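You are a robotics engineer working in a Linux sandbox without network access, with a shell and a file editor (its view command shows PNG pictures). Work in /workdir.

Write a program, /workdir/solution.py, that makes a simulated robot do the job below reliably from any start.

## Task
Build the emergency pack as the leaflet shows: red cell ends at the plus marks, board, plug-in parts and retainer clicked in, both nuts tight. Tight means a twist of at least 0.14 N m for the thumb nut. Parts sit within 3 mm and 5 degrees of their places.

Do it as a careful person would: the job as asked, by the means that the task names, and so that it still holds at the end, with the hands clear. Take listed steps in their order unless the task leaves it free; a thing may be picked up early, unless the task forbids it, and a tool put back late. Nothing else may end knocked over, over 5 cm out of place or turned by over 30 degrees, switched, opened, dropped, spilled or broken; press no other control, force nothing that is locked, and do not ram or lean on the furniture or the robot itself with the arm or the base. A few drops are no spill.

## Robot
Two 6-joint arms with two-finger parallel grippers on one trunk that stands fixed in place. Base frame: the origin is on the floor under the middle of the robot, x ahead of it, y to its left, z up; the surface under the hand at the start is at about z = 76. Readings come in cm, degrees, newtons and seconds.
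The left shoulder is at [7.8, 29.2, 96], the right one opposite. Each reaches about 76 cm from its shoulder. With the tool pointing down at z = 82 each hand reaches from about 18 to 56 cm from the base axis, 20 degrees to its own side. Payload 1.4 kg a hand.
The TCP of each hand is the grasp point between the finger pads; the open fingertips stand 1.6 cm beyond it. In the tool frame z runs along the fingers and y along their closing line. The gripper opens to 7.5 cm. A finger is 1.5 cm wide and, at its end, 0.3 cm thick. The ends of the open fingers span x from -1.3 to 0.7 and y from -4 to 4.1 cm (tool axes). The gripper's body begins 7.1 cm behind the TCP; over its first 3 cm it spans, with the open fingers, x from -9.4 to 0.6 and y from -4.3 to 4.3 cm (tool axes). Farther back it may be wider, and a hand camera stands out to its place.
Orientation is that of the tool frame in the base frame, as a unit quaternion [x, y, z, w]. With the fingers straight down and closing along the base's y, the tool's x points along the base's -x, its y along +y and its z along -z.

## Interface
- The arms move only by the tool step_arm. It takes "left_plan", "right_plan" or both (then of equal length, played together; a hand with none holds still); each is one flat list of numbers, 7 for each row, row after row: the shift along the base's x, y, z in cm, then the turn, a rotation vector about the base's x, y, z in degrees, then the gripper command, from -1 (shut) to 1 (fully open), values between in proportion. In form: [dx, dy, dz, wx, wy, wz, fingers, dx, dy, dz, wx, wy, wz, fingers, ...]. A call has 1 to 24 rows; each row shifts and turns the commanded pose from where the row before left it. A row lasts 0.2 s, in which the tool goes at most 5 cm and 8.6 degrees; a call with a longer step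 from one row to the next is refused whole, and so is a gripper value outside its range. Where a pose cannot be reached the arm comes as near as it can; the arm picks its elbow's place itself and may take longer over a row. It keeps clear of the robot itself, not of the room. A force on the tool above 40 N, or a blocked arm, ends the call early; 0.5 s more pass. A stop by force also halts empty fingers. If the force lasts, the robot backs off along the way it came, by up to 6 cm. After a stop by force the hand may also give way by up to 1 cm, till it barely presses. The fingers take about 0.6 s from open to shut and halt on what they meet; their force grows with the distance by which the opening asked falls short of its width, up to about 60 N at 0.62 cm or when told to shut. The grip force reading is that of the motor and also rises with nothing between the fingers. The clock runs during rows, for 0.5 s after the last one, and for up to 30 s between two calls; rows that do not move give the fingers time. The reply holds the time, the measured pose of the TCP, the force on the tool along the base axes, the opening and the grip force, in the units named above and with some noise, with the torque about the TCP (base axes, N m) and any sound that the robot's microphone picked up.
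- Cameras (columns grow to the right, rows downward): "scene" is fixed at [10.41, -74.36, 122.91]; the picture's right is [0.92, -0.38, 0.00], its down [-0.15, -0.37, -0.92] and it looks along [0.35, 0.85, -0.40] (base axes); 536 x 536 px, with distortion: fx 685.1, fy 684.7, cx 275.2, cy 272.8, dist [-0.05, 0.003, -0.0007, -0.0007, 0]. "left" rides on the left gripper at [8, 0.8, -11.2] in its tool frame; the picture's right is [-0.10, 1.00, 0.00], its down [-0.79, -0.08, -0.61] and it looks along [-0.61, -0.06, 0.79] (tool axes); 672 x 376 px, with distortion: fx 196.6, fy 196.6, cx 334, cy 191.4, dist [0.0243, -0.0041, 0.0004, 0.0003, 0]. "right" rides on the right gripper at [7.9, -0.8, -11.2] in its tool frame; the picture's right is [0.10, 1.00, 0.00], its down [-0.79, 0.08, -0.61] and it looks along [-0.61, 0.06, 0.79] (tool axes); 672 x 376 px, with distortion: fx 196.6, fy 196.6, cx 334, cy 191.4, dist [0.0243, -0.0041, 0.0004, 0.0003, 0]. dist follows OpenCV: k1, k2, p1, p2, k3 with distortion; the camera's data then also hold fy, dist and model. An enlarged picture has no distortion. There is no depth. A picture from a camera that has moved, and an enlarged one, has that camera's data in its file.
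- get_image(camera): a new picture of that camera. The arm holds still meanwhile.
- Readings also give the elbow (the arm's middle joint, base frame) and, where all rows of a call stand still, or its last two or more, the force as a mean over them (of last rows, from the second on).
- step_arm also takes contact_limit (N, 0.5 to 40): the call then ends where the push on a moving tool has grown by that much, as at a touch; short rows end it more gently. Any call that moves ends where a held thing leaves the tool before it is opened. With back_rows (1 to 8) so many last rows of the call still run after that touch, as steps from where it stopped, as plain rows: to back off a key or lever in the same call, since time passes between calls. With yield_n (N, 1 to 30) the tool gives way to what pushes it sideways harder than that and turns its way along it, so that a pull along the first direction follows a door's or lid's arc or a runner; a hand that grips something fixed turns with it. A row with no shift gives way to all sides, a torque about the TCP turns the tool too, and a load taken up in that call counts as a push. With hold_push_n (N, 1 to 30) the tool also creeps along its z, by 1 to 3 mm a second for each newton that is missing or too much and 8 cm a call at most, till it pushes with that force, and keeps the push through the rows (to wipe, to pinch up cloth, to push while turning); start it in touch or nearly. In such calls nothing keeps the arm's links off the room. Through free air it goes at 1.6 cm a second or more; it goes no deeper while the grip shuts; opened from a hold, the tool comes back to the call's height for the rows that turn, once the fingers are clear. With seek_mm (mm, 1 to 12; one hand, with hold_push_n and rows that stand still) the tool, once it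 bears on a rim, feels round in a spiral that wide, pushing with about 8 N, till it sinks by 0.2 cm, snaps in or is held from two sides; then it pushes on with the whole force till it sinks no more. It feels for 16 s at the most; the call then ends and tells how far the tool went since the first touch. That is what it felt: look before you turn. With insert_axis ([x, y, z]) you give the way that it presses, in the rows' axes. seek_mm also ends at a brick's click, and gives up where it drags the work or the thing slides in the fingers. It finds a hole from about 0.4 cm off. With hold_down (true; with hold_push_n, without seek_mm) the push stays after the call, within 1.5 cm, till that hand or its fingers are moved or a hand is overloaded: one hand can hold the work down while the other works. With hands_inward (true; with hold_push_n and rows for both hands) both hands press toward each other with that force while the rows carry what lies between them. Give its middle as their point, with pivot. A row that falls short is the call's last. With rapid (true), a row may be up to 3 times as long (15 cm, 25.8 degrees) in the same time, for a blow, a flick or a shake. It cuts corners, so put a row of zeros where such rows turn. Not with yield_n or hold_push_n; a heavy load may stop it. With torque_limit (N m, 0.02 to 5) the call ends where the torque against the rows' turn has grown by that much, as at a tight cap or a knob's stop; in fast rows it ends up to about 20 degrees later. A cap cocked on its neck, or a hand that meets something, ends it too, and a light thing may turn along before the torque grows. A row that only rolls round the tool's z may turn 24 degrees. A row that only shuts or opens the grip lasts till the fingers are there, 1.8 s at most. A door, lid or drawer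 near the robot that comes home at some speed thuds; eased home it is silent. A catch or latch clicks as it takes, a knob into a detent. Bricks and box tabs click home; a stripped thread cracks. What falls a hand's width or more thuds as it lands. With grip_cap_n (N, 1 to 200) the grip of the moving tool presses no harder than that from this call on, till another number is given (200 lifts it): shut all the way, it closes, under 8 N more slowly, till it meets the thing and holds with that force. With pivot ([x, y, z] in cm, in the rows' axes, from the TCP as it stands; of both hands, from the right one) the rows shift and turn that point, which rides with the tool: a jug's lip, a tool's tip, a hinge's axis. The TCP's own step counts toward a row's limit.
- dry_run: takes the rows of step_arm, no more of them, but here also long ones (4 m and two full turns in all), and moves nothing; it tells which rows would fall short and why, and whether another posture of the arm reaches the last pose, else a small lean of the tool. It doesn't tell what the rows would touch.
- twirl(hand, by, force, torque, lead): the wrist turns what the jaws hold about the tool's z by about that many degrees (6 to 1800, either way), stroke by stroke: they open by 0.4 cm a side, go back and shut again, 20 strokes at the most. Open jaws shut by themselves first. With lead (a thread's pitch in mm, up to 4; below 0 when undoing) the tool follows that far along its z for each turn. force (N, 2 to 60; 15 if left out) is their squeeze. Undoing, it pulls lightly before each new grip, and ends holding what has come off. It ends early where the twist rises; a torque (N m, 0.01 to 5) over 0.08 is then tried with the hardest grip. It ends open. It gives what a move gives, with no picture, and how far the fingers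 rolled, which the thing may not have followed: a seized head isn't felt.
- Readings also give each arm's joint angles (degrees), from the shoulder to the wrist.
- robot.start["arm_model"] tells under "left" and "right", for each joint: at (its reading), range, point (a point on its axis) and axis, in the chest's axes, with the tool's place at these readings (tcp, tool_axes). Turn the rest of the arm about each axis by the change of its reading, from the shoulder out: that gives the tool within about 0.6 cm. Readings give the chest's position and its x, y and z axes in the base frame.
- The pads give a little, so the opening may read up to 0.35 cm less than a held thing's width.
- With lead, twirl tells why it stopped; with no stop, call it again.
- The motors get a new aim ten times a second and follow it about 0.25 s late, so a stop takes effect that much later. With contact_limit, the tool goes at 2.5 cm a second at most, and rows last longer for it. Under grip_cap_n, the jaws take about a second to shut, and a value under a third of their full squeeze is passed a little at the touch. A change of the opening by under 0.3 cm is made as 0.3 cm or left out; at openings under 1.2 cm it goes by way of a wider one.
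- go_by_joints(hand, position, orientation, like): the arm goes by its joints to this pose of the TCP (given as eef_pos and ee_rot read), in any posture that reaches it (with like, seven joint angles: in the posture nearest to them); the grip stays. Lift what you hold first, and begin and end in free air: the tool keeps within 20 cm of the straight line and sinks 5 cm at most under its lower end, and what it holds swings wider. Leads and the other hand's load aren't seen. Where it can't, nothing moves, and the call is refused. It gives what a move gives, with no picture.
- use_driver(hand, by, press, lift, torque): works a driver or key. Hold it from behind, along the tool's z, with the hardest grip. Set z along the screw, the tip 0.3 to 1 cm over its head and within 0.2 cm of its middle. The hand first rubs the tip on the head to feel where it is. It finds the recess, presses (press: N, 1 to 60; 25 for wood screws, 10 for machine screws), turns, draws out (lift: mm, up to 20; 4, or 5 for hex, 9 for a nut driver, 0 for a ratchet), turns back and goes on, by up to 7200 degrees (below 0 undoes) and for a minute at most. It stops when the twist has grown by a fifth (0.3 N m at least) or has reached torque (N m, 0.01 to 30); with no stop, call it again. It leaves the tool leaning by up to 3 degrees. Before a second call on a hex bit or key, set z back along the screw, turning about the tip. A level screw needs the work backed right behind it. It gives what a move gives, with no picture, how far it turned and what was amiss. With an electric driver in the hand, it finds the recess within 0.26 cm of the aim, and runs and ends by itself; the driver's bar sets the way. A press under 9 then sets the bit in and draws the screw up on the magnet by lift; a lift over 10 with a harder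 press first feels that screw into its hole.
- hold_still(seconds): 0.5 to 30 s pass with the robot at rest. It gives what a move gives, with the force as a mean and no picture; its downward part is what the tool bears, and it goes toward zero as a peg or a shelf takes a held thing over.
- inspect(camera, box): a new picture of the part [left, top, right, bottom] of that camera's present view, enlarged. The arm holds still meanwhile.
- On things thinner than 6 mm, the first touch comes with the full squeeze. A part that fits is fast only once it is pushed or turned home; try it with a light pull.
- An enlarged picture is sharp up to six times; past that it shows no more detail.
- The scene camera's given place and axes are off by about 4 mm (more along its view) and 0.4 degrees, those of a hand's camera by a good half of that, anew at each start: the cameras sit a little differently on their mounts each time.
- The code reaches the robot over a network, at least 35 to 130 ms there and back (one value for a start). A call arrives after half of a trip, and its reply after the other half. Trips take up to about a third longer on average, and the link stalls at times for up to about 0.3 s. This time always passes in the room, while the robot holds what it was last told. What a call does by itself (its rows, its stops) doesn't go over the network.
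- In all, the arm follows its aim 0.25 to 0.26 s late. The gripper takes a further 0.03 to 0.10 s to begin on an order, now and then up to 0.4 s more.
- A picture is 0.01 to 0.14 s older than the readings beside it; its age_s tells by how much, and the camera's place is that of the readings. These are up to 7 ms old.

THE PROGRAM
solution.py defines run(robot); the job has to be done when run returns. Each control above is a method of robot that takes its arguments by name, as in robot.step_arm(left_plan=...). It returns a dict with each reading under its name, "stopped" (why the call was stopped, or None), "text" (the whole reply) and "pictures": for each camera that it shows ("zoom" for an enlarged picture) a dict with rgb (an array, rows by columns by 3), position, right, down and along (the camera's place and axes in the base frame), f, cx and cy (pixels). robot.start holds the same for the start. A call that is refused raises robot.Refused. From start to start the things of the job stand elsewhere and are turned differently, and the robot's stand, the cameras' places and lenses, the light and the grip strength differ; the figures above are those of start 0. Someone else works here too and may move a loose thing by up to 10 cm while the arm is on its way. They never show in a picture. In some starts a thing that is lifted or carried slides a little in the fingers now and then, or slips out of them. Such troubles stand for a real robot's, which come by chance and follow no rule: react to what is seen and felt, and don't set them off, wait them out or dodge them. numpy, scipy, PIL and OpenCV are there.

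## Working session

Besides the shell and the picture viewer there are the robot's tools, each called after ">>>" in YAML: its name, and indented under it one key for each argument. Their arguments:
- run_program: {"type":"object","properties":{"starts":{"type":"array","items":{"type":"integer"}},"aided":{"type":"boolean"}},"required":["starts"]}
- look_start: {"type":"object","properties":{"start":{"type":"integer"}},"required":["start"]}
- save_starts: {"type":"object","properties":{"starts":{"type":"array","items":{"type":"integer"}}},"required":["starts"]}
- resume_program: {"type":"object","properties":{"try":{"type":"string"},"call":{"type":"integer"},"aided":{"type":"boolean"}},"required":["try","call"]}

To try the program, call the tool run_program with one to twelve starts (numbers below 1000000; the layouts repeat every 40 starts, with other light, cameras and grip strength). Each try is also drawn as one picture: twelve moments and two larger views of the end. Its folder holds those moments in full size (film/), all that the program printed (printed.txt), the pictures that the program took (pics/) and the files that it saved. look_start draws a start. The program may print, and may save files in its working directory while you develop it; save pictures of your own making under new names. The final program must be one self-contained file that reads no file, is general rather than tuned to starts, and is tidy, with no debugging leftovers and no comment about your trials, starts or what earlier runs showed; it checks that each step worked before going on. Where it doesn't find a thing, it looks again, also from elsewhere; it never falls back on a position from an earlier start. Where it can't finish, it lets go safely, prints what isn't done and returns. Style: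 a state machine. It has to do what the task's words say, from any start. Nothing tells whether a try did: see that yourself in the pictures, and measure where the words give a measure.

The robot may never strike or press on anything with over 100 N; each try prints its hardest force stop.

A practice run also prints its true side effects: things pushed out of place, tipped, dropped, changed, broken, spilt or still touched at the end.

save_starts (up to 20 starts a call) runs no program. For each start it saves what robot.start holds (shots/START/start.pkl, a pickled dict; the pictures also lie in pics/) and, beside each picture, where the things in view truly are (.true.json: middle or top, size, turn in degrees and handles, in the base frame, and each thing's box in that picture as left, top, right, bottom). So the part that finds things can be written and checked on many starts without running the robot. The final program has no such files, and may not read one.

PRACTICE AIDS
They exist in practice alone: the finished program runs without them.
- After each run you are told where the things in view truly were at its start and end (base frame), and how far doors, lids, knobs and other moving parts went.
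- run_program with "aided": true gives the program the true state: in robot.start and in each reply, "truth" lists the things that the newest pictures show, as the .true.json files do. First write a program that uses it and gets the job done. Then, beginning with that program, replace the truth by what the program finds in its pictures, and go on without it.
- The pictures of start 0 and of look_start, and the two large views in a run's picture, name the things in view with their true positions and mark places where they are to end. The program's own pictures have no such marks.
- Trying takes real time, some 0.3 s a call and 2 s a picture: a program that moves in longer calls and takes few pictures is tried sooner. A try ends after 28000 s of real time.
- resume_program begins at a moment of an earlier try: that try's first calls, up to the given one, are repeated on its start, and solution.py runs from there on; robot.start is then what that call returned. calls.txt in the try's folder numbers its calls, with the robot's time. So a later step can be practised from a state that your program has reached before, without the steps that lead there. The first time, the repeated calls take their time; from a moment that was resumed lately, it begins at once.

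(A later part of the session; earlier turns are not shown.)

```bash
cd /workdir && cat src/i_colours.py src/j_bench.py
```

```text
# ----------------------------------------------------------------- colours

def table_colour(views):
    """The usual colour of the table in one camera's pictures."""
    points = grid(np.arange(34, 60.0), np.arange(-36, 36.0), [TABLE_Z])
    found = []
    for view in views:
        seen = apply(inv(view.camera), points)
        shown = (seen[:, 2] > 1) & view.within(view.pixels(seen)) & ~view.screened(seen)
        found.append(view.colours(view.pixels(seen))[shown])
    return np.median(np.vstack(found), 0)


def ramp(values, low, high):
    return np.clip((values - low) / (high - low), 0, 1)


# Hue, its tolerance, and the least saturation.
HUES = {"green": (95, 22, 0.3), "red": (-25, 7, 0.6), "brown": (-10, 4.5, 0.4), "orange": (1, 6, 0.6),
        "gold": (18, 7, 0.5), "blue": (186, 20, 0.4)}


def likeness(view, colour, scale):
    """How well each pixel fits a colour, from 0 to 1; `scale` is in pixels to the centimetre."""
    light, warmth, green = view.tints()
    saturation = np.hypot(warmth, 1.15 * green)
    if colour in HUES:
        hue, tolerance, least = HUES[colour]
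        off = np.abs(wrap(np.degrees(np.arctan2(1.15 * green, warmth)) - hue))
        return ramp(saturation, 0.4 * least, least) * ramp(off, 1.7 * tolerance, tolerance)
    if colour == "white":
        white = ramp(light + 2 * warmth, 0.2, 0.45) * ramp(saturation, 0.5, 0.35) * ramp(warmth, 0.02, 0.08)
        return np.maximum(white, ramp(view.smooth.min(2), 205, 225))
    tone = light + 2 * warmth if colour == "grey" else light
    small = cv2.resize(tone, None, fx=2 / scale, fy=2 / scale, interpolation=cv2.INTER_AREA)
    around = cv2.medianBlur(np.clip(128 + 100 * small, 0, 255).astype(np.uint8), 13 if colour == "grey" else 25)
    tone = tone - (cv2.resize(around, tone.shape[::-1]).astype(np.float32) - 128) / 100
    return (ramp(tone, 0.08, 0.25) if colour == "grey" else ramp(tone, -0.25, -0.55)) * ramp(saturation, 0.35, 0.2)


def top_view(views, z):
    """The plane at height z as if seen from far above: each spot has the median of its colours in the views."""
    picture = {"rgb": np.zeros((340, 540, 3), np.uint8), "f": 8000.0, "cx": 270.0, "cy": 170.0}
    camera = pose([52, 0, z + 2000], np.column_stack([-Y, -X, -Z]))
    points = View(picture, camera).on_plane(grid(range(340), range(540))[:, ::-1], z).astype(np.float32)
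    layers = np.full((len(views), 340, 540, 3), 255, np.uint8)
    counts = np.zeros((340, 540), int)
    grey = np.full(3, 110.0)
    for layer, view in zip(layers, views):
        seen = apply(inv(view.camera).astype(np.float32), points).reshape(340, 540, 3)
        pixels = view.pixels(seen).astype(np.float32)
        shown = (cv2.remap(view.clear(), pixels, None, cv2.INTER_NEAREST) > 0) & (seen[..., 2] > 1)
        shown &= view.camera[2, 3] - z > 0.4 * np.linalg.norm(seen, axis=2)
        colours = (cv2.remap(view.rgb, pixels, None, cv2.INTER_LINEAR)[shown] + 8.0) * (grey + 8) / (view.table + 8) - 8
        layer[shown] = np.clip(colours, 0, 254)
        counts += shown
    layers.sort(axis=0, kind="stable")
    middle = sum(np.take_along_axis(layers, k[None, :, :, None], 0)[0] / 2
                 for k in (np.maximum(counts - 1, 0) // 2, np.minimum(counts // 2, len(views) - 1)))
    picture["rgb"] = np.where(counts[..., None] > 0, middle, grey).astype(np.uint8)
    top = View(picture, camera)
    top.table = grey
    return top


def top_views(views):
    """Top views at the heights of small parts."""
    return [top_view(views, TABLE_Z + z) for z in (0.6, 1.3)]


def best_matches(top, values, boxes, headings):
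    """Scores and poses at which weighted boxes (x0, x1, y0, y1, weight) gather the most of a top view's values."""
    values = cv2.resize(np.float32(values), None, fx=0.5, fy=0.5, interpolation=cv2.INTER_AREA)
    half = math.ceil(2 * max(np.hypot(max(np.abs(box[:2])), max(np.abs(box[2:4]))) for box in boxes))
    scores = []
    for angle in headings:
        kernel = np.zeros((2 * half + 1,) * 2, np.float32)
        for *sides, weight in boxes:
            mask = np.zeros_like(kernel)
            fill(mask, half - 2 * (rectangle(*sides, 0) @ rz(angle).T)[:, 1::-1], 1)
            kernel += weight * mask / mask.sum()
        scores.append(cv2.filter2D(values, -1, kernel, borderType=cv2.BORDER_CONSTANT))
    best, angles = np.max(scores, 0), np.array(headings)[np.argmax(scores, 0)]
    while True:
        _, score, _, pixel = cv2.minMaxLoc(best)
        yield score, pose([*top.on_plane(2 * np.array(pixel) + 0.5, TABLE_Z)[:2], TABLE_Z], rz(angles[pixel[::-1]]))
        cv2.circle(best, pixel, 6, -1, -1)


def find_leaflet(top):
    """The middle of the leaflet's foot, with x pointing away from the reader; None if it doesn't show."""
    boxes = [(0, 2.5, -21, 21, 0.5), (0, 9, -20, 20, 0.5), (-2.5, 0, -21, 21, -0.6),
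             (0, 2, 21, 25, -0.2), (0, 2, -25, -21, -0.2)]
    score, T = next(best_matches(top, likeness(top, "white", 4), boxes, np.arange(-60, 61, 1.5)))
    return T if score > 0.45 else None


def white_outlines(view):
    light, warmth, green = view.tints()
    glaring = view.smooth.min(2) > 218
    for white in ((light > 0.1) & (warmth > 0.05) & (light + warmth > 0.3), light + warmth > 0.42):
        white = cv2.morphologyEx(np.uint8(white | glaring | (green > 0.1)), cv2.MORPH_CLOSE, np.ones((3, 3), np.uint8))
        yield from cv2.findContours(white, cv2.RETR_EXTERNAL, cv2.CHAIN_APPROX_SIMPLE)[0]


def white_bars(view):
    """The case and the cover, as far as a picture shows them whole: names and rough poses."""
    _, warmth, green = view.tints()
    for outline in white_outlines(view):
        if cv2.contourArea(outline) < 600 or not view.within(outline[:, 0], 1).all():
            continue
        rim = view.on_plane(outline[:, 0], TABLE_Z + 1.3)[:, :2]
        middle, (length, width), angle = cv2.minAreaRect(rim.astype(np.float32))
        if length < width:
            length, width, angle = width, length, angle + 90
        if not (23 < length < 36 and 4.5 < width < 12):
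            continue
        inside = cv2.fillConvexPoly(np.zeros(green.shape, np.uint8), cv2.convexHull(outline), 1) > 0
        for name, marked, least in (("cover", green > 0.1, 0.04), ("case", (warmth > 0.3) & (green < -0.08), 0.003)):
            if (marked & inside).sum() > least * inside.sum():
                mark = np.median(view.on_plane(np.argwhere(marked & inside)[:, ::-1], TABLE_Z + 1.3), 0)
                ahead = (mark[:2] - middle) @ rz(angle)[:2, 0] > 0
                yield name, pose([*middle, TABLE_Z], rz(angle + 180 * ahead))
                break


def first_edge(top, start, outward, span, reach):
    """How far from a line, going outward, a top view shows the first long straight edge; None if there is none."""
    along = np.cross(Z, outward)
    steps, offsets = np.arange(0, reach, 0.25), np.linspace(*sorted(span @ along), 150)
    strength = np.zeros(len(steps))
    for slope in np.arange(-0.03, 0.031, 0.005):
        depth = start + steps[:, None] + slope * (offsets - offsets.mean())
        points = depth[..., None] * outward + offsets[:, None] * along + TABLE_Z * Z
        inner, outer = (np.log(top.colours(top.project(points + k * outward)) + 8) for k in (-0.4, 0.4))
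        strength = np.maximum(strength, np.percentile(np.abs(inner - outer).max(2), 35, axis=1))
    edges = np.flatnonzero(strength > 0.035)
    return steps[edges[0]] if len(edges) else None


def find_table(top, inside):
    """Two corners of the table's top, as far as its edges show round some points that lie on it."""
    corners = np.array([inside.min(0) - 15 * Y, inside.max(0) + 15 * Y]) * [1, 1, 0]
    for row, outward, limit in ((0, -X, -TRUNK_X), (0, -Y, 66), (1, Y, 66), (1, X, 90)):
        start = corners[row] @ outward
        way = first_edge(top, start + 1, outward, corners, limit - start - 1) if limit > start + 2 else None
        corners[row] += outward * (max(limit - start, 0) if way is None else way)
    return corners


def paints(name):
    """The coloured patches of a kind of thing, the foremost last: a colour, and the corners of a solid or a face."""
    solids = [corners for corners, _ in SHAPES[name].solids]
    if name == "cell":
        return list(zip(("green", "red"), solids))
    if name == "board":
        frames = [(PART_COLOURS[part], rectangle(x - 0.86, x + 0.86, -half_y - 0.72, half_y + 0.72, 0.2))
                  for part, (x, _, half_y) in PLUGS.items() if part != "lamp"]
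        return [("green", solids[0])] + frames + [("gold", solids[2])]
    if name == "cover":
        return [("white", solids[0]), ("green", rectangle(-10.5, 4.45, 0.67, 2.3, 2.6))]
    if name == "case":
        return [("white", corners) for corners in solids[:5]]
    return [(PART_COLOURS[name], corners) for corners in solids if name in PART_COLOURS]


PART_COLOURS = {"selector": "blue", "fuse": "brown", "mains": "orange", "lamp": "grey", "button": "gold",
                "nut": "gold", "retainer": "black"}
PAINTS = {name: paints(name) for name in SHAPES}


class Silhouette:
    """Compares the coloured patches of a kind of thing, at trial poses, with a picture."""

    def __init__(self, view, kind, place):
        self.view, self.kind = view, kind
        scale = view.scale(place)
        self.shrink = min(1.0, 25 / math.sqrt(kind.radius) / scale)
        self.scale = scale * self.shrink
        self.colours = list(dict.fromkeys(colour for colour, _ in PAINTS[kind.name]))
        self.maps = [cv2.resize((2 * likeness(view, colour, scale) - 1) * view.clear(), None, fx=self.shrink,
                                fy=self.shrink, interpolation=cv2.INTER_AREA) for colour in self.colours]

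    def match(self, T, reach=0.0):
        """The area that agrees less that which doesn't, the whole area, and the pose slid by up to `reach`."""
        patches = [(self.view.project(apply(T, corners)) + 0.5) * self.shrink - 0.5
                   for _, corners in PAINTS[self.kind.name]]
        low, high = np.floor(np.vstack(patches).min(0)), np.ceil(np.vstack(patches).max(0))
        size, slide = np.minimum(high - low + 1, 600).astype(int), int(reach * self.scale)
        labels = np.zeros(size[::-1], np.uint8)
        for (colour, _), pixels in zip(PAINTS[self.kind.name], patches):
            fill(labels, pixels - low, 1 + self.colours.index(colour))
        move = np.column_stack([np.eye(2), slide - low])
        total = sum(cv2.matchTemplate(cv2.warpAffine(values, move, tuple(map(int, size + 2 * slide))),
                                      np.float32(labels == k + 1), cv2.TM_CCORR) for k, values in enumerate(self.maps))
        _, best, _, step = cv2.minMaxLoc(total)
        middle = apply(T, self.kind.centre)
        there = self.view.on_plane(self.view.project(middle) + (np.array(step) - slide) / self.shrink, middle[2])
        area = self.scale ** -2
        return best * area, max(np.count_nonzero(labels), 1) * area, shifted(T, there - middle) if slide else T


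class Guess:
    """A pose that a thing may have, and how well the pictures so far bear it out."""

    def __init__(self, kind, T, spread):
        self.kind, self.pose, self.spread = kind, T, spread
        self.supports, self.agreed, self.areas = [], [], []

    def refine(self, view, silhouette, reach):
        """Fit it to one more picture."""
        spread = self.spread + spread_about(self.pose, apply(self.pose, self.kind.centre), 0.1, 0.5)
        fit = find_shape(self.kind.shape, self.pose, view, spread, reach)
        self.pose, self.spread = fit.pose, np.linalg.inv(fit.information)
        agreed, area, _ = silhouette.match(fit.pose) if silhouette else (1.0, 1.0, None)
        self.supports.append(fit.support)
        self.agreed.append(agreed)
        self.areas.append(area)
        return self

    def merit(self, area=0.0):
        """Up to 1; `area` is how much of the thing's colour there is to explain."""
        agreement = sum(self.agreed) / max(sum(self.areas), area)
        return np.mean(self.supports) + 0.1 * (agreement - 0.5) * (self.kind.radius < 6)


def first_guesses(view, kind, place, floor, reach=2.0):
    """The poses in which a thing of this kind near `place` would look most like the picture."""
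    silhouette = Silhouette(view, kind, place) if PAINTS[kind.name] else None
    poses = []
    for lie in kind.lies:
        upright = lie[2, 2] ** 2 > 0.5
        span = 1 if upright and kind.name == "nut" else 360 / len(kind.turns) if upright else 360
        poses += [kind.lying(rz(a) @ lie, place, floor) for a in np.arange(0, span, min(12, 40 / kind.radius))]
    rankings = [search_edges(kind.shape, poses, view, reach, 5, len(poses))]
    if silhouette:
        rankings.append(sorted(((score, T) for score, _, T in (silhouette.match(T, reach) for T in poses)),
                               key=lambda item: -item[0]))
    chosen = []
    for ranked in rankings:
        best = []
        for _, T in ranked:
            if len(best) < 2 + len(kind.lies) and all(kind.turn_between(T, other) > 17 for other in best):
                best.append(T)
        chosen += best
    lean = 1.0 if kind.name in FIXTURES else 12.0
    return [Guess(kind, T, spread_about(T, apply(T, kind.centre), [1, 1, 0.04 * lean], [lean, lean, 12]))
            .refine(view, silhouette, 0.3) for T in chosen]


def ranked_guesses(guesses):
    area = max(sum(guess.agreed) for guess in guesses)
    return sorted(((guess.merit(area), guess) for guess in guesses), key=lambda item: -item[0])


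def likely_places(tops, kind, allowed):
    """Where the top views show the colour of this kind of thing, the likeliest place first."""
    if kind.radius > 6:
        if kind.name in FIXTURES:
            light, warmth, green = tops[0].tints()
            coloured = np.uint8((np.hypot(warmth, green) > 0.15) | (green > 0.03))
            values = np.where(cv2.dilate(coloured, np.ones((3, 3))), 0.3, np.clip(-35 * green - light, 0, 1))
        else:
            values = likeness(tops[kind.name != "board"], PAINTS[kind.name][0][0], 4)
            values = cv2.morphologyEx(np.float32(values), cv2.MORPH_CLOSE, np.ones((9, 9)))
        (x, y, _), edge = kind.corners.max(0), 1.5
        inner = x * y / ((x + edge) * (y + edge) - x * y)
        boxes = [(-x, x, -y, y, 1 + inner), (-x - edge, x + edge, -y - edge, y + edge, -1 - inner)]
        matches = best_matches(tops[0], values * (allowed > 0), boxes, range(0, 180, 5))
        return [T[:3, 3] for score, T in itertools.islice(matches, 4) if score > 0.1]
    colour, blur = PAINTS[kind.name][0][0], 1.2 * kind.radius
    maps = [np.float32(likeness(top, colour, 4)) * (allowed > 0) for top in tops]
    maps = np.array([cv2.GaussianBlur(m, (0, 0), blur) - cv2.GaussianBlur(m, (0, 0), 3 * blur) for m in maps])
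    values, places = maps.max(0) * (allowed if colour == "grey" else np.float32(allowed > 0)), []
    while len(places) < 7:
        _, best, _, pixel = cv2.minMaxLoc(values)
        if best < 0.04:
            break
        top = tops[maps[:, pixel[1], pixel[0]].argmax()]
        places.append(top.on_plane(pixel, top.camera[2, 3] - 2000))
        cv2.circle(values, pixel, int(4 * kind.radius + 3), 0, -1)
    return places


# ------------------------------------------------------------------- bench

LEAFLET_HALF, LEAFLET_LEAN, LEAFLET_TOP, LEAFLET_DEPTH = 21.0, 13.4, 26.5, 19.3


class Bench:
    """What is known about the table and the things on it."""

    def __init__(self):
        self.things = all_things()
        self.case = self.things["case"]
        self.leaflet, self.leaflet_doubt = None, 4.0
        self.table, self.table_corners = np.zeros(CHART_CELLS, bool), None

    def map_out(self, top):
        """Find the leaflet and the table's edges in a top view; tells whether they show."""
        self.leaflet = find_leaflet(top)
        if self.leaflet is None:
            return False
        inside = [apply(thing.pose, thing.kind.hull) for thing in self.placed()]
        self.table_corners = find_table(top, np.vstack(inside + [apply(self.leaflet, rectangle(0, 9, -21, 21, 0))]))
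        (near, right, _), (far, left, _) = self.table_corners
        chart = np.zeros(CHART_CELLS, np.uint8)
        paint(chart, rectangle(max(near, 19), min(far, self.leaflet[0, 3] + 12), max(right, -52), min(left, 52), 0), 1)
        self.table = chart > 0
        return True

    def lost(self):
        return [thing for thing in self.things.values() if thing.pose is None and not thing.fitted and not thing.missing]

    def lose_near(self, place, reach):
        """Give up what is known of the loose things near a place."""
        for thing in self.placed():
            near = np.linalg.norm((apply(thing.pose, thing.kind.hull) - place)[:, :2], axis=1).min() < reach
            if near and thing.host is not None and not thing.fitted:
                thing.lose()

    def placed(self, without=()):
        return [thing for thing in self.things.values()
                if thing.pose is not None and thing.in_hand is None and thing not in without]

    def leaflet_solids(self):
        grow = self.leaflet_doubt
        for step in np.arange(0, LEAFLET_LEAN, 0.5):
            height = LEAFLET_TOP * (step + 0.5) / LEAFLET_LEAN
            yield apply(self.leaflet, rectangle(step - grow, LEAFLET_DEPTH + grow, -LEAFLET_HALF - grow,
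                                                LEAFLET_HALF + grow, height))

    def ground(self, without=(), reserved=None, layer=0.0):
        """The heights of all but some things. A layer over the whole table stands for what may lie elsewhere."""
        solids = [apply(thing.pose, corners) for thing in self.placed(without) for corners, _ in thing.kind.shape.solids]
        if self.leaflet is not None:
            solids += self.leaflet_solids()
        if self.lost():
            layer = max(layer, 3.0)
        if layer:
            solids.append(rectangle(0, 100, -75, 75, TABLE_Z + layer))
        return Ground(solids, self.table, reserved)

    def parts(self, thing):
        return [part for part in self.things.values() if part.host is thing and part.fitted]

    def family(self, thing):
        """A thing and all that is fitted to it."""
        return [thing] + [member for part in self.parts(thing) for member in self.family(part)]

    def assembly(self, thing):
        """The shape of a thing with all that is fitted to it."""
        if not self.parts(thing):
            return thing.kind.shape
        shape = Shape().add(thing.kind.shape)
        for part in self.parts(thing):
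            shape.add(self.assembly(part), part.seat)
        return shape

    def spread(self, thing, shift, turn):
        """How far a thing that has not been lifted may lie from where it was seen."""
        flat = self.flattened(thing.kind, thing.pose)[0] < 0.5 or thing.fitted
        tilt = 0.6 if flat else 5.0
        spread = spread_about(thing.pose, thing.middle, [shift, shift, 0.12 if flat else 0.2], [tilt, tilt, turn])
        if thing.kind.name == "button":
            spread[5, 5] += 25
        return spread

    def screen(self, view, points, without):
        """Tell a view which other things may hide these points."""
        eye, middle = view.camera[:3, 3], points.mean(0)
        view.screens = view.screens[:view.own_screens]
        for thing in self.placed(without):
            others = apply(thing.pose, thing.kind.hull)
            beside = np.linalg.norm(np.cross(others - eye, unit(middle - eye)), axis=1).min()
            if beside < np.linalg.norm(points - middle, axis=1).max() + 1:
                view.screens.append((thing.kind.shape, inv(view.camera) @ thing.pose, -0.03))

    def open_ground(self, top, kind, everywhere=False):
        """For each spot of a top view, how likely a lost thing of this kind is to show there (0 to 1)."""
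        chance = np.zeros(top.rgb.shape[:2], np.float32)
        (near, right, _), (far, left, _) = self.table_corners
        fill(chance, top.project(rectangle(near - 3, far, right, left, TABLE_Z)), 1)
        for glow, value in ((2.5, 0.3), (0.6, 0)):
            for thing in self.placed():
                fixture = thing.name in FIXTURES and kind.name not in FIXTURES
                if (thing.kind is kind or not (everywhere or fixture)) and (not value or thing.name in MARKS):
                    corners = apply(thing.pose, thing.kind.hull)
                    fill(chance, top.project((corners[:, None] + circle(0, 0, glow, 0, 8)).reshape(-1, 3)), value)
        behind = np.vstack([rectangle(-0.5, 0, -21.5, 21.5, 0), rectangle(39, 40, -35, 35, 0)])
        fill(chance, top.project(apply(self.leaflet, behind)), 0)
        return chance

    def floor(self, place):
        """The height of the table, or of the flat thing on it, at a place."""
        for name, height in (("block", 0.6), ("rest", 0.4)):
            thing = self.things[name]
            if thing.pose is not None and (np.abs(apply(inv(thing.pose), place)) < thing.kind.corners.max(0))[:2].all():
                return TABLE_Z + height
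        return TABLE_Z

    def flattened(self, kind, T):
        """How far a pose is tilted, and the same pose made to lie flat on its floor."""
        level, middle = kind.squared(T), apply(T, kind.centre)
        lie = max(kind.lies, key=lambda lie: lie[2] @ level[2, :3])
        R = level[:3, :3] @ lie.T
        flat = kind.lying(rz(heading([R[0, 0] + R[1, 1], R[1, 0] - R[0, 1]])) @ lie, middle, self.floor(middle))
        return angle_between(lie[2], level[2, :3]), flat @ inv(level) @ T

    def settled(self, kind, T):
        """A measured pose, made to lie flat on its floor where it nearly does."""
        tilt, flat = self.flattened(kind, T)
        sunk = apply(flat, kind.centre)[2] - apply(T, kind.centre)[2]
        return flat if tilt < min(3.5, 15 / kind.radius) and sunk > -0.3 else shifted(T, max(sunk, 0) * Z)


VIEW_TURNS = grid(range(-100, 101, 25), (-30, -15, 0, 15, 30, 45), (-22, 0, 22))
VIEW_AXES = np.array([tool_down(yaw, lean) @ rx(tilt) for yaw, lean, tilt in VIEW_TURNS])
SHUT_HAND = np.vstack([BODY_POINTS, place_fingers(0.3, 0)[::6]])


def viewpoints(arm, ground, points, distances=(18, 23, 29, 36, 45), clearance=3.0):
    """Tool poses from which the hand's camera shows these points, with the ways it then looks and the costs."""
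    target, mount = points.mean(0), arm.kinematics.mount
    axes = np.repeat(rz(heading(target - arm_base(arm.side))) @ VIEW_AXES, len(distances), 0)
    distance = np.tile(distances, len(VIEW_AXES))
    sights = axes @ mount[:3, :3] @ unit([0, -0.42, 1])
    tools = np.tile(np.eye(4), (len(axes), 1, 1))
    tools[:, :3, :3], tools[:, :3, 3] = axes, target - sights * distance[:, None] - axes @ mount[:3, 3]
    costs = reach_cost(arm, ground, tools) + 0.09 * distance + 5 * (1 + sights[:, 2])
    hand = carried(tools, SHUT_HAND)
    costs += NEVER * (ground.above(ground.wide, hand) < clearance) + 0.5 * np.maximum(21 - hand[..., 0].min(1), 0)
    cameras = tools @ mount
    seen = (points - cameras[:, None, :3, 3]) @ cameras[:, :3, :3]
    u, v = (seen[..., :2] / np.maximum(seen[..., 2:], 0.1)).transpose(2, 0, 1)
    costs += 8 * ((np.abs(u) > 1.5) | (v < -0.9) | (v > np.minimum(np.abs(u) * 1.4, 0.55) - 0.13)).mean(1)
    rays = target - sights[:, None] * np.linspace(1, 16, 30)[:, None]
    costs += 4 * (ground.above(ground.heights, rays) < 0) * (target[2] > ground.heights[chart_cells(target)])
    costs += np.nan_to_num(np.abs(inverse(arm.side, tools) - arm.q).max(1)) / 90
    usable = np.flatnonzero(costs < NEVER)
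    return tools[usable], sights[usable], costs[usable]
```

```bash
cd /workdir && cat src/k_robot.py src/l_handling.py src/m_job.py
```

```text
# ----------------------------------------------------------- moving and seeing

# For the left arm: where the tool goes to view the table, its heading and its lean. The right one mirrors them.
STATIONS = [(30, 32, 99, 0, -10), (33, 16, 98, -60, 5), (42, 12, 97, -25, 15), (44, 34, 97, 10, 15),
            (32, 46, 97, 50, -5)]
PARKING = (28, 45, 96, 0, 0)
SHUT = 0.3


def station(side, x, y, z, yaw, lean):
    return pose([x, -SIDE[side] * y, z], tool_down(-SIDE[side] * yaw, lean))


class Worker:
    """Both arms at the bench: getting about, and finding and measuring things."""

    def __init__(self, robot):
        self.arms = [Arm(robot, side) for side in SIDE]
        self.bench = Bench()
        self.calibration = Calibration({arm.side: arm.kinematics for arm in self.arms})
        self.random = np.random.default_rng(0)

    def other(self, arm):
        return self.arms[arm is self.arms[0]]

    def travel(self, arm, goal, without=(), alone=True):
        """Take the tool to a pose by a way that is clear; tells whether there was one."""
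        if alone:
            self.park(self.other(arm))
        routes = find_route(arm, self.bench.ground(without, layer=4.2), goal)
        for route in itertools.islice(routes, 3):
            poses = arm.way(route)
            if arm.can_follow(poses):
                arm.follow(poses)
                if np.linalg.norm(gap(arm.pose, goal)[0]) > 2:
                    raise Trouble(f"the {arm.side} arm did not get there")
                return True
        return False

    def park(self, arm):
        goal = station(arm.side, *PARKING)
        if np.linalg.norm(gap(arm.pose, goal)[0]) > 6 and not self.travel(arm, goal, alone=False):
            raise Trouble(f"the {arm.side} arm finds no way out")

    def seat_camera(self, arm):
        """Find how the hand's camera sits, from a picture of the fingers."""
        arm.grip = 1.5
        self.park(arm)
        for _ in range(4):
            arm.fingers(1.5)
            seat = find_seat(arm.look(apply(arm.pose, -0.7 * X), 3.3), arm.opening)
            if seat is not None:
                arm.kinematics.seat = seat
                return
            arm.line(shifted(arm.pose, [3, 2 * SIDE[arm.side], 0]))
        raise Trouble(f"the {arm.side} camera does not show its fingers")

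    def survey(self, scatter=0.0):
        """Pictures of the whole table; `scatter` moves the stations about."""
        views = []
        for arm in self.arms:
            arm.grip, (width, height) = SHUT, arm.image_size
            for place in STATIONS:
                place = place + scatter * self.random.uniform(-1, 1, 5) * [3, 5, 1, 25, 10]
                if self.travel(arm, station(arm.side, *place)):
                    views += [arm.picture(box) for box in ([0, 0, width, height], [16, 0, width / 2 + 16, height / 2],
                                                           [width / 2 - 16, 0, width - 16, height / 2])]
        for arm in self.arms:
            own = [view for view in views if view.posture[0] == arm.side]
            if arm.table_colour is None and own:
                arm.table_colour = table_colour(own)
            for view in own:
                view.table = arm.table_colour
        return views

    def find_marks(self, views):
        """Find the case and the cover, and with them a first calibration; tells whether both arms saw them."""
        for arm in self.arms:
            arm.kinematics.errors = Kinematics.USUAL.copy()
        self.calibration = Calibration({arm.side: arm.kinematics for arm in self.arms})
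        for view in views:
            view.camera = self.calibration.camera(view.posture)
        found = [(name, view, fit) for view in views for name, fit in rough_sightings(view).items()]
        for name, least in MARKS.items():
            fits = [(view, fit) for kind, view, fit in found if kind == name and fit.support > least]
            groups = [[(view, fit) for view, fit in fits if alike(one.pose, fit.pose, 5, 20)] for _, one in fits]
            for view, fit in max(groups, key=lambda group: sum(fit.support - 0.4 for _, fit in group), default=[]):
                self.calibration.add(view, name, fit)
        if len(self.calibration.marks) < len(MARKS):
            return False
        self.calibration.solve()
        for view in views:
            self.sight_marks(view)
        sides = [view.posture[0] for (view, _), miss in self.calibration.solve().items() if miss < 8]
        return all(sides.count(side) >= 3 for side in SIDE)

    def sight_marks(self, view):
        sighted = [self.calibration.sight(view, name) for name in self.calibration.marks]
        if any(sighted):
            self.calibration.solve()
        for name, T in self.calibration.marks.items():
            self.bench.things[name].move(T)
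        return any(sighted)

    def calibrate(self, arm, wanted=7):
        """Look at the marks from the postures that tell the most about the arm's errors; tells which last showed."""
        calibration, good, shown = self.calibration, 0, {}
        weights = np.diag(1 / np.array([0.04, 0.04, 0.06, 0.3, 0.15, 0.1]))
        for attempt in range(2 * wanted):
            name = list(calibration.marks)[attempt % len(calibration.marks)]
            points = apply(calibration.marks[name], KINDS[name].hull[::7])
            tools, sights, costs = viewpoints(arm, self.bench.ground(), points, (22, 28, 35), 5.0)
            gains = {}
            for k in self.random.permutation(np.flatnonzero((costs < costs.min(initial=NEVER) + 3.5)))[:80]:
                posture = arm.side, arm.kinematics.reading(tools[k], arm.play), arm.play
                J = weights @ calibration.slopes(posture, name, calibration.marks[name])
                gains[k] = np.linalg.slogdet(np.eye(6) + J @ calibration.covariance @ J.T)[1] - 0.3 * costs[k]
            if any(self.travel(arm, tools[k]) for k in sorted(gains, key=gains.get, reverse=True)[:4]):
                arm.rest()
                view = arm.look(apply(calibration.marks[name], KINDS[name].corners), 2.0)
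                good += self.sight_marks(view)
                shown[name] = (view, name) in calibration.sightings
            if good == wanted:
                break
        return shown

    def view_of(self, points, margin, without=(), unlike=(), **options):
        """Go where some points can be seen well, if possible unlike in earlier views, and take a picture."""
        ground, choices = self.bench.ground(without), []
        for arm in (arm for arm in self.arms if arm.load is None):
            tools, sights, costs = viewpoints(arm, ground, points, **options)
            for view in unlike:
                costs = costs + 5 * ramp(sights @ unit(points.mean(0) - view.camera[:3, 3]), 0.75, 0.95)
            choices += [(costs[k], arm, tools[k]) for k in np.argsort(costs)[:12:3]]
        for _, arm, tool in sorted(choices, key=lambda choice: choice[0]):
            arm.grip = SHUT
            if self.travel(arm, tool):
                arm.rest()
                view = arm.look(points, margin)
                self.bench.screen(view, points, without)
                return view
        raise OutOfSight("no arm can look there")

    def examine(self, place, things):
        """Look closely at a place; gives whichever of these lost things lies there its pose."""
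        kinds = {thing.kind.shaped(self.bench.assembly(thing)): thing for thing in reversed(things)}
        radius = max(kind.radius for kind in kinds)
        views = [self.view_of(place + circle(0, 0, radius, 0, 8), 1.5)]
        floor = self.bench.floor(place)
        guesses = [guess for kind in kinds for guess in first_guesses(views[0], kind, place, floor)]
        enough = 0.42 if things[0].name in FIXTURES else 0.58
        for least in (enough - 0.13, enough - 0.08, enough - 0.04):
            ranked = ranked_guesses(guesses)
            merit, best = ranked[0]
            if merit < least:
                return None
            rivals = [score for score, guess in ranked
                      if guess.kind is not best.kind or best.kind.turn_between(guess.pose, best.pose) > 20]
            if len(views) > 1 and merit > enough + 0.1 and merit > max(rivals, default=0) + 0.04:
                break
            points = apply(best.pose, best.kind.hull)
            views.append(self.view_of(points, 0.8, unlike=views))
            guesses = [guess for score, guess in ranked[:6] if score > merit - 0.2]
            silhouettes = {kind: Silhouette(views[-1], kind, points.mean(0)) for kind in kinds if PAINTS[kind.name]}
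            for guess in guesses:
                guess.refine(views[-1], silhouettes.get(guess.kind), 0.7)
        merit, best = ranked_guesses(guesses)[0]
        middle = apply(best.pose, best.kind.centre)
        if merit < enough or any(np.linalg.norm(thing.middle - middle) < 0.7 for thing in self.bench.placed()):
            return None
        kinds[best.kind].move(self.bench.settled(best.kind, best.pose))
        return kinds[best.kind]

    def search(self, thing, tops, everywhere=False):
        """Look for a lost thing wherever these top views show its colour."""
        colour = PART_COLOURS.get(thing.kind.name)
        for place in likely_places(tops, thing.kind, self.bench.open_ground(tops[0], thing.kind, everywhere)):
            same = [other for other in self.bench.lost()
                    if other is not thing and colour and PART_COLOURS.get(other.kind.name) == colour]
            with contextlib.suppress(OutOfSight):
                if thing.pose is None:
                    self.examine(place, [thing] + same)

    def look_round(self, place):
        """Pictures of the table round a place."""
        views = []
        for _ in range(3):
            with contextlib.suppress(OutOfSight):
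                points = circle(*place[:2], 11, TABLE_Z + 1, 8)
                views.append(self.view_of(points, 5.0, unlike=views, distances=(29, 36, 45)))
        return views


# ---------------------------------------------------------------- handling

SPARE = 0.22
PINCH = np.array([0.085, 0.0, 1.35])


class Fitter(Worker):
    """Picks things up, puts them down and fits them."""

    def hover(self, arm, tool, least=3.0):
        """Go above a tool pose, clear of what stands round it; tells whether there was a way."""
        ground = self.bench.ground()
        height = max(least, 0.6 - ground.above(ground.near, apply(tool, hand_points(arm))))
        return self.travel(arm, arm.kinematics.tool(raised_reading(arm, tool, height), arm.play))

    def rise(self, arm, height):
        q = raised_reading(arm, arm.pose, height)
        arm.follow(arm.way([q], 1.0))

    def measure(self, arm, view, thing, shift, turn, least=0.5):
        """Correct the pose of a thing on the bench from a picture; tells whether it showed there."""
        self.bench.screen(view, apply(thing.pose, thing.kind.hull), self.bench.family(thing))
        if arm.load is not None:
            view.screens.append((arm.load.kind.shape, inv(arm.kinematics.mount) @ arm.load.in_hand, 0.06))
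        fit = find_shape(self.bench.assembly(thing), thing.pose, view, self.bench.spread(thing, shift, turn), 2 * shift)
        if fit.support > least:
            thing.move(fit.pose)
        return fit.support > least

    def measure_load(self, arm, view, least=0.5):
        """Find from a picture how the held thing sits in the hand; tells whether it showed."""
        thing, tool = arm.load, view.camera @ inv(arm.kinematics.mount)
        T = tool @ thing.gripped
        self.bench.screen(view, apply(T, thing.kind.hull), [])
        spread = spread_about(T, apply(tool, PINCH), [0.15, 0.04, 0.12], [1.0, 5.0, 1.5], tool[:3, :3])
        if thing.kind.name == "button":
            spread[5, 5] += 16
        fit = find_shape(thing.kind.shape, T, view, spread, 0.4)
        if fit.support > least:
            thing.in_hand = inv(tool) @ fit.pose
        return fit.support > least

    def load_points(self, arm):
        return apply(arm.pose @ arm.load.in_hand, arm.load.kind.hull)

    def pick(self, arm, thing, grasp, width):
        """Take a thing by a grasp; tells whether there was a way to it."""
        kind = thing.kind
        arm.grip = min(width + 2.0, FULL_OPENING)
        if not self.hover(arm, kind.squared(thing.pose) @ grasp):
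            return False
        arm.rest()
        if not self.measure(arm, arm.look(apply(thing.pose, kind.hull), 1.0), thing, 0.3, 3.0):
            thing.seen = None
            raise Trouble(f"the {thing.name} is not where it was")
        tool = kind.squared(thing.pose) @ grasp
        arm.grip = min(width + 2 * SPARE + 0.1, FULL_OPENING)
        ground = self.bench.ground()
        clear = 0.4 - ground.above(ground.near, apply(tool, place_fingers(width, SPARE)))
        arm.settle(shifted(tool, max(clear, 0.8) * Z))
        if arm.descend(tool, 0.5):
            if arm.pose[2, 3] > tool[2, 3] + 0.3:
                raise Trouble(f"the fingers meet something beside the {thing.name}")
            arm.shift(0.15 * Z)
        arm.fingers(0.0)
        if not -0.4 < arm.opening - width < 0.2:
            raise Trouble(f"the fingers did not close on the {thing.name}")
        thing.seen = kind.squared(thing.pose) if kind.name == "cell" else thing.pose
        off = inv(arm.pose) @ kind.squared(thing.pose) @ grasp
        point = apply(off, PINCH) * [1, 0, 1]
        snapped = pose(point, ry(rotvec(off)[1])) @ pose(-PINCH)
        thing.in_hand = thing.gripped = snapped @ inv(off) @ inv(arm.pose) @ thing.pose
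        arm.load = thing
        self.rise(arm, 3.0)
        arm.rest()
        if not self.measure_load(arm, arm.look(self.load_points(arm), 0.6)):
            raise Trouble(f"the {thing.name} does not show in the hand")
        return True

    def let_go(self, arm, spare=0.25):
        thing = arm.load
        thing.seen, thing.in_hand, arm.load = arm.pose @ thing.in_hand, None, None
        arm.fingers(min(arm.opening + 0.2 + 2 * spare, FULL_OPENING))

    def set_down(self, arm, place):
        """Put the held thing on the table; tells whether there was a way."""
        thing = arm.load
        if not self.hover(arm, place @ inv(thing.in_hand), 2.0):
            return False
        arm.rest()
        if not self.measure_load(arm, arm.look(self.load_points(arm), 0.6)):
            raise Trouble(f"the {thing.name} does not show in the hand")
        tool = place @ inv(thing.in_hand)
        arm.settle(shifted(tool, 0.6 * Z), 0.1)
        arm.descend(shifted(tool, -0.6 * Z))
        self.let_go(arm)
        thing.seen = self.bench.flattened(thing.kind, thing.seen)[1]
        self.rise(arm, 3.0)
        return True

    def line_up(self, arm, turn, height, shift=0.3):
        """Look at the held part and its host, and set the part just above its seat."""
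        thing, host = arm.load, arm.load.host
        arm.rest()
        near = apply(thing.home, thing.kind.hull * [1, 1, 0])
        view = arm.look(np.vstack([self.load_points(arm), near]), 1.5)
        if not self.measure_load(arm, view):
            raise Trouble(f"the {thing.name} does not show in the hand")
        if not self.measure(arm, view, host, shift, 3 * shift):
            raise Trouble(f"the {host.name} does not show where it was")
        arm.settle(shifted(thing.home @ turn, height * Z) @ inv(thing.in_hand), 0.04)


# ------------------------------------------------------------ state machine

class State(enum.Enum):
    SURVEY = enum.auto()
    CALIBRATE = enum.auto()
    LOCATE = enum.auto()
    FINISH = enum.auto()


SEARCH_ORDER = ["cover", "case", "board", "rest", "cell 1", "cell 2", "cell 3", "nut 1", "nut 2", "block", "selector",
                "button", "mains", "fuse", "retainer", "lamp"]


class Job:
    def __init__(self, robot):
        self.worker = Fitter(robot)
        self.bench = self.worker.bench
        self.views = []
        self.state = State.SURVEY

    def step(self):
        self.state = getattr(self, self.state.name.lower())()

    def survey(self):
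        for arm in self.worker.arms:
            self.worker.seat_camera(arm)
        for scatter in (0, 1, 1):
            self.views += self.worker.survey(scatter)
            if self.worker.find_marks(self.views):
                self.bench.leaflet = find_leaflet(top_view(self.views, TABLE_Z))
                if self.bench.leaflet is not None:
                    return State.CALIBRATE
        raise Trouble("the case, the cover or the leaflet was not found")

    def calibrate(self):
        for arm in reversed(self.worker.arms):
            self.worker.calibrate(arm)
        for view in {view for view, _ in self.worker.calibration.sightings} | set(self.views):
            self.worker.sight_marks(view)
        for view in self.views:
            view.camera = self.worker.calibration.camera(view.posture)
        self.bench.leaflet, self.bench.leaflet_doubt = find_leaflet(top_view(self.views, TABLE_Z)), 0.7
        return State.LOCATE

    def locate(self):
        tops = [top_view(self.views, TABLE_Z + z) for z in (0.6, 1.3)]
        for name in SEARCH_ORDER:
            thing = self.bench.things[name]
            if thing.pose is None:
                self.worker.search(thing, tops)
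        return State.FINISH

    def finish(self):
        for arm in self.worker.arms:
            self.worker.park(arm)


def run(robot):
    job = Job(robot)
    while job.state is not None:
        job.step()
```

```bash
cd /workdir && cat dev.py hooks.py exh.py h_e3.py h_truth.py layouts.py build.py ed.py py cfg.txt; ls
```

```text
"""Development harness: logs, overlays and resumable state round the real program."""
import sys,os,pickle,time,traceback,glob
os.environ.setdefault('OPENBLAS_NUM_THREADS','1')
import numpy as np, cv2, sol, devlib
cv2.setNumThreads(1)
from sol import *
np.set_printoptions(precision=2,suppress=True,linewidth=220)
LOG=[None]; N=[0]; ROBOT=[None]
NAME={'pack case':'case','pack cover':'cover','control board':'board','battery cell':'cell','thumb nut':'nut','cell rest':'rest','kitting block':'block','leaflet':'leaflet','fuse carrier':'fuse','current selector':'selector','test button':'button','lamp terminal':'lamp','mains terminal':'mains','cell retainer':'retainer'}
def log(*a):
    if LOG[0] is None: return print(*a)
    print(*a,file=LOG[0],flush=True)
class Proxy:
    def __init__(self,robot): self._r=robot; self.calls=0; self.t=robot.start.get('t',0); self.truth={}; self.start=robot.start; self.Refused=robot.Refused
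    def __getattr__(self,k):
        f=getattr(self._r,k)
        def call(**kw):
            self.calls+=1
            try: r=f(**kw)
            except self.Refused as e: log('   REFUSED',k,e); raise
            self.t=r.get('t',self.t)
            for t in r.get('truth',[]):
                n=NAME[t['name']]; L=self.truth.setdefault(n,[]); L[:]=[u for u in L if n in('cell','nut') and np.linalg.norm(np.subtract(u['centre'],t['centre']))>1][-4:]+[t]
            if k=='dry_run':
                if any('fall short' in x for x in r): log('   dry:',[v for x,v in r.items() if 'fall short' in x][0][:150])
            elif k not in('inspect','get_image'):
                ex=[l for l in r['text'].split('\n') if l and not l.startswith(('t:','left_','right_','chest','left joints','right joints','truth'))]
                opts={a:b for a,b in kw.items() if not a.endswith('_plan') and a!='seconds'}
                if ex or opts or r.get('stopped'):
                    s=kw.get('hand') or ('left' if 'left_plan' in kw else 'right')
                    log(f'   #{self.calls} {k} {opts} F',r[s+'_force'],'o',r[s+'_opening'],'z',r[s+'_eef_pos'][2],'|',' '.join(ex)[:400])
            return r
        return call
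def _get(self):
    d=dict(self.__dict__); d.pop('smooth'); return d
def _set(self,d):
    self.__dict__.update(d); self.smooth=cv2.GaussianBlur(self.rgb.astype(np.float32),(0,0),0.8)
View.__getstate__=_get; View.__setstate__=_set
FIXED={**{('kind',k):v for k,v in KINDS.items()},**{('shape',k):v for k,v in SHAPES.items()}}; IDS={id(v):k for k,v in FIXED.items()}
def save(obj,path):
    class P(pickle.Pickler):
        def persistent_id(self,o): return ('robot',) if isinstance(o,Proxy) else IDS.get(id(o))
    with open(path,'wb') as f: P(f).dump(obj)
def load(path,robot=None):
    class U(pickle.Unpickler):
        def persistent_load(self,k): return robot if k==('robot',) else FIXED[k]
    return U(open(path,'rb')).load()
def draw(view,items,tag):
    N[0]+=1; name=f'dbg/{N[0]:03d}_{tag}'.replace(' ','')
    cv2.imwrite(name+'.jpg',devlib.overlay(vars(sol),view,items,1,f'{N[0]} {tag}')); save((view,items),name+'.pkl'); return N[0]
def vs_truth(name,middle):
    L=ROBOT[0].truth.get(name.split()[0]) if ROBOT[0] else None
    if not L: return ''
    t=min(L,key=lambda t:np.linalg.norm(middle-t['centre'])); return f"err {middle-t['centre']} (true yaw {t['yaw']} tilt {t['tilt']})"
def wrap_method(cls,name):
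    def deco(hook):
        f=getattr(cls,name); setattr(cls,name,lambda *a,**k: hook(f,*a,**k))
    return deco
exec(open('/workdir/hooks.py').read())
def run(robot):
    os.makedirs('dbg',exist_ok=True); os.makedirs('st',exist_ok=True); LOG[0]=open('log.txt','w'); r=ROBOT[0]=Proxy(robot); t0=time.time()
    cfg=eval(open('/workdir/cfg.txt').read())
    if robot.start.get('t',1)>0:
        job,r.calls,r.t,r.truth=load(cfg['resume'],r); log('resumed',cfg['resume'],job.state)
    else: job=Job(r)
    if 'hook' in cfg: exec(open(cfg['hook']).read(),{**globals(),'job':job,'r':r})
    try:
        while job.state is not None:
            name=job.state.name; th=getattr(job,'thing',None)
            log(f'[{r.calls}] t={r.t:.0f} cpu={time.process_time():.0f} {name} {th.name if th else ""}')
            save((job,r.calls,r.t,r.truth),f'st/{r.calls:04d}_{name}.pkl')
            if name in cfg.get('stop',()) or (th and f'{name} {th.name}' in cfg.get('stop',())) or time.time()-t0>cfg.get('limit',1e9): break
            job.step()
    except Exception:
        log(traceback.format_exc()); print(traceback.format_exc()[-600:])
    log(f'END calls {r.calls} t={r.t:.0f} cpu={time.process_time():.0f} real={time.time()-t0:.0f}')
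@wrap_method(Job,'calibrate')
def _(f,self):
    out=f(self); C=self.worker.calibration
    log('  misses',np.sort(list(C.solve().values())).round(0))
    for a in self.worker.arms: log('  ',a.side,a.kinematics.errors)
    for k,T in C.marks.items(): log('  ',k,round(heading(T[:,0]),1),vs_truth(k,apply(T,KINDS[k].centre)))
    L=self.bench.leaflet; log('   leaflet',round(heading(L[:,0])-90,1),vs_truth('leaflet',apply(L,[9.65,0,13.3])))
    return out
LAST={}
@wrap_method(Guess,'refine')
def _(f,self,view,*a):
    out=f(self,view,*a); self.view=view; return out
_rg=sol.ranked_guesses
def _ranked(guesses):
    R=_rg(guesses); g=R[0][1]
    if LAST.get('v') is not g.view:
        LAST['v']=g.view; n=draw(g.view,[(g.kind.shape,g.pose)],g.kind.name)
        log(f'    view {n}',' | '.join(f'{h.kind.name[:4]} {m:.2f} s{h.supports[-1]:.2f} a{h.agreed[-1]/h.areas[-1]:.2f} d{h.kind.turn_between(h.pose,g.pose):.0f}' for m,h in R[:4]))
    return R
sol.ranked_guesses=_ranked
@wrap_method(Worker,'examine')
def _(f,self,place,things):
    log('  examine',place,[t.name for t in things]); t=f(self,place,things)
    if t: log('  found',t.name,t.middle,'up',t.pose[2,:3],'yaw x/y',round(heading(t.pose[:,0])),round(heading(t.pose[:,1])),vs_truth(t.name,t.middle))
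    return t
_fs=sol.find_shape
def _find(shape,T,view,spread,reach):
    fit=_fs(shape,T,view,spread,reach); LAST['fit']=(shape,T,fit); return fit
sol.find_shape=_find
def fitlog(tag,view,frame=np.eye(4)):
    shape,T,fit=LAST['fit']; n=draw(view,[(shape,fit.pose)],tag); c=shape.corners().mean(0); R=frame[:3,:3]
    log(f'    {n} {tag} s{fit.support:.2f} n{fit.count} sw{getattr(fit,"swell",0):.3f} moved',R.T@(apply(fit.pose,c)-apply(T,c)),(R.T@gap(T,fit.pose)[1]).round(1))
@wrap_method(Fitter,'measure')
def _(f,self,arm,view,thing,*a,**k):
    out=f(self,arm,view,thing,*a,**k); fitlog(thing.name,view); return out
@wrap_method(Fitter,'measure_load')
def _(f,self,arm,view,*a,**k):
    out=f(self,arm,view,*a,**k); fitlog('held_'+arm.load.name,view,arm.pose); return out
# experiment helpers (exec'd in hooks)
w=job.worker; b=job.bench; TH=b.things
if not b.table.any(): paint_=np.zeros(CHART_CELLS,np.uint8); paint(paint_,rectangle(19,75,-52,52,0),1); b.table=paint_>0
for t_ in TH.values(): t_.gripped=getattr(t_,'gripped',None)
for a_ in w.arms: a_.clicks=getattr(a_,"clicks",0)
TH["board"].seat=pose([BOARD_X,0,BOARD_Z])
def mark(name):
    log(f'[{r.calls}] t={r.t:.0f} {name}'); save((job,r.calls,r.t,r.truth),f'st/{r.calls:04d}_{name}.pkl')
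def tilt(T): return round(angle_between(T[:3,2],-Z)),round(heading(T[:3,1]))
def plan_for(th,lean=20):
    t0=time.time(); goals=[th.home@t for t in th.kind.turns]
    P=Plan(th,w.arms,b.ground([th],apply(b.case.pose,b.case.kind.hull)),goals,lean); log('  plan',th.name,f'{time.time()-t0:.1f}s'); return P
def take(th,P):
    for cost,arm,tool,width in P.picks()[:6]:
        log('  pick',arm.side,f'cost {cost:.1f} width {width:.2f} lean/y',tilt(tool),'q',inverse(arm.side,tool).round())
        if w.pick(arm,th,inv(th.kind.squared(th.pose))@tool,width): log('  opening',arm.opening); return arm
    raise Trouble('no pick')
def rel(arm,turn=np.eye(4)):
    th=arm.load; off=inv(th.home@turn)@arm.pose@th.in_hand; return off[:3,3]
def probe(arm,turn,step=0.15,most=26,n=40,where=None):
    f0=arm.force; out=[]; c=arm.clicks
    for k in range(n):
        arm.shift(-step*Z); F=arm.force-f0
        p=rel(arm,turn) if where is None else where(); out.append(f'{p[2]:.2f}:{F[2]:.0f}'+'*'*(arm.clicks-c)); c=arm.clicks
        if F[2]>most or '*' in out[-1]: break
        if F[2]>12: step=max(step,0.25)
    log('  probe',' '.join(out),'| xy',p[:2],'F',F)
    for k in range(8):
        F=arm.force-f0
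        if F[2]>2.5: arm.shift(Z*F[2]/25)
    log('  eased',rel(arm,turn) if where is None else where(),arm.force-f0)
def truth_rel(th):
    c=r.truth['case'][0]; C=pose([c['centre'][0],c['centre'][1],76],rz(c['yaw'])); want=apply(inv(b.case.pose)@th.home,th.kind.centre)
    L=[(apply(inv(C),t['centre']),t) for t in r.truth[th.kind.name]]; p,t=min(L,key=lambda x:np.linalg.norm(x[0]-want))
    log('  truth in case',th.name,p,'want',want,'yaw',t['yaw']-c['yaw'],'tilt',t['tilt'],'case',c['centre'],c['yaw'])
def snap(arm,pts,margin=1.5,tag='snap'):
    v=arm.look(pts,margin); draw(v,[],tag); r.get_image(camera=arm.side); return v
def carry(arm,P):
    th=arm.load
    for cost,place,final in P.destinations(arm)[:6]:
        tool=place@inv(th.in_hand); log('  dest',final,f'{cost:.1f}',place[:3,3],'lean/y',tilt(tool),'q',inverse(arm.side,tool).round())
        if final:
            if w.hover(arm,tool,3.0): return inv(th.home)@place
        elif w.set_down(arm,place): return None
    raise Trouble('no dest')
exec(open('/workdir/exh.py').read())
try:
  for name,goal in (('case',pose([33,9,76],rz(-125))),):
    th=TH[name]; goal=pose([46.3,7,76],rz(90))
    P=Plan(th,w.arms,b.ground([th]),[goal],45); arm=take(th,P)
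    w.set_down(arm,goal); snap(arm,apply(th.pose,th.kind.hull)); log(r.truth['case'],th.pose[:3,3]); mark('PUT')
  th=TH['cover']; goal=pose([38.5,7,76],rz(90))
  P=Plan(th,w.arms,b.ground([th]),[goal],45); arm=take(th,P)
  w.set_down(arm,goal); snap(arm,apply(th.pose,th.kind.hull)); log(r.truth['cover'],th.pose[:3,3]); mark('PUT')
  w.park(arm)
except Exception: log(traceback.format_exc())
job.state=None
# locate by truth hints
def _locate(self):
    w=self.worker; b=self.bench; off=b.case.middle-r.truth['case'][0]['centre']
    for name in ['board','rest','cell 1','cell 2','cell 3','nut 1','nut 2','block','selector','button','mains','fuse','retainer','lamp']:
        th=b.things[name]; k=int(name[-1])-1 if name[-1].isdigit() else 0
        t=r.truth[name.split()[0]][k]; w.examine(np.array(t['centre'])+off,[th])
    return State.FINISH
Job.locate=_locate
"""Benches made from the truth of the saved starts, for offline planning tests."""
from dev import *
import json
def truth_of(s):
    th={}
    for f in glob.glob(f'/workdir/shots/{s}/pics/*.true.json'):
        for t in json.load(open(f))['things']: th[t['name'],tuple(t['centre'])]=t
    return list(th.values())
def truth_pose(t):
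    n=NAME[t['name']]; k=KINDS[n]; yaw,tilt=t['yaw'],t['tilt']
    if n in PLUGS and tilt>45: R=rz(yaw)@ry(-90)
    elif n=='retainer' and tilt>135: R=rz(yaw)@rx(180)
    elif n=='retainer' and tilt>45: R=rz(yaw)@rx(90)
    elif n=='nut' and 45<tilt<135: R=rz(yaw)@ry(90)
    else: R=rz(yaw)
    return pose(np.array(t['centre'])-R@k.centre,R)
class FakeRobot:
    def __init__(s,n): s.start=pickle.load(open(f'/workdir/shots/{n}/start.pkl','rb'))
def world(s):
    w=Fitter(FakeRobot(s)); b=w.bench; cnt={}
    for t in truth_of(s):
        n=NAME[t['name']]
        if n=='leaflet': continue
        if n in('cell','nut'): cnt[n]=cnt.get(n,0)+1; n=f'{n} {cnt[n]}'
        th=b.things[n]; T=truth_pose(t); low=apply(T,th.kind.corners)[:,2].min(); th.seen=shifted(T,max(76-low,0)*Z)
    for th in b.things.values(): th.missing=th.pose is None
    c=b.case.middle; b.leaflet=pose([c[0]+14,c[1],76]); b.leaflet_doubt=0.7
    pts=np.vstack([apply(t.pose,t.kind.hull) for t in b.placed()]); ch=np.zeros(CHART_CELLS,np.uint8); paint(ch,pts,1); b.table=ch>0
    return w
def chart(b,extra=(),label=''):
    g=b.ground(); im=np.clip((g.heights-76)*50+60*(g.heights>76),0,255).astype(np.uint8); im=np.dstack([im,im,np.maximum(im,40*b.table.astype(np.uint8))]).copy()
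    for T,k in extra:
        p=((apply(T,k.hull)[:,1::-1]-CHART_LOW[::-1])/CHART_STEP).astype(np.int32); cv2.polylines(im,[cv2.convexHull(p)],True,(0,255,0),4)
    for sd in SIDE: cv2.circle(im,(int((arm_base(sd)[1]+75)*10),60),475,(255,128,0),2)
    im=cv2.resize(im[120:820,200:1300][::-1,::-1],None,fx=0.3,fy=0.3,interpolation=cv2.INTER_AREA); cv2.putText(im,label,(3,15),0,0.5,(0,255,255),1); return im
"""Concatenate src into sol.py (for development) or solution.py (with 'final')."""
import glob,sys,os
text=''.join(open(f).read() for f in sorted(glob.glob('/workdir/src/*.py')))
compile(text,'sol.py','exec')
open('/workdir/sol.tmp','w').write(text); os.replace('/workdir/sol.tmp','/workdir/sol.py')
open('/workdir/solution.py','w').write(text if 'final' in sys.argv else "import sys; sys.path.insert(0,'/workdir')\nfrom dev import run\n")
print(len(text.splitlines()),'lines')
"""Small editing helpers."""
def sub(f,a,b,c=1):
    f='/workdir/src/'+f if '/' not in f else f
    s=open(f).read(); assert a in s,(f,a); open(f,'w').write(s.replace(a,b) if c==0 else s.replace(a,b,c))
def between(f,a,b,new):
    """Replace from the start of a up to (not including) b; b None = end of file."""
    f='/workdir/src/'+f if '/' not in f else f
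    s=open(f).read(); i=s.index(a); j=len(s) if b is None else s.index(b,i+1); open(f,'w').write(s[:i]+new+s[j:])
#!/bin/bash
rm -f /workdir/tmp/*.png; cd /workdir; PYTHONPATH=/workdir:$PYTHONPATH python3 "$@"
{'stop':['LOCATE']}
__pycache__
build.py
cfg.txt
dev.py
devlib.py
ed.py
ex2.py
exh.py
exlib.py
h_e1.py
h_e2.py
h_e3.py
h_truth.py
hooks.py
layouts.py
metro.py
mont.py
off.py
pics
py
runs
shots
sol.py
solution.py
src
start0
summ.py
tmp
```

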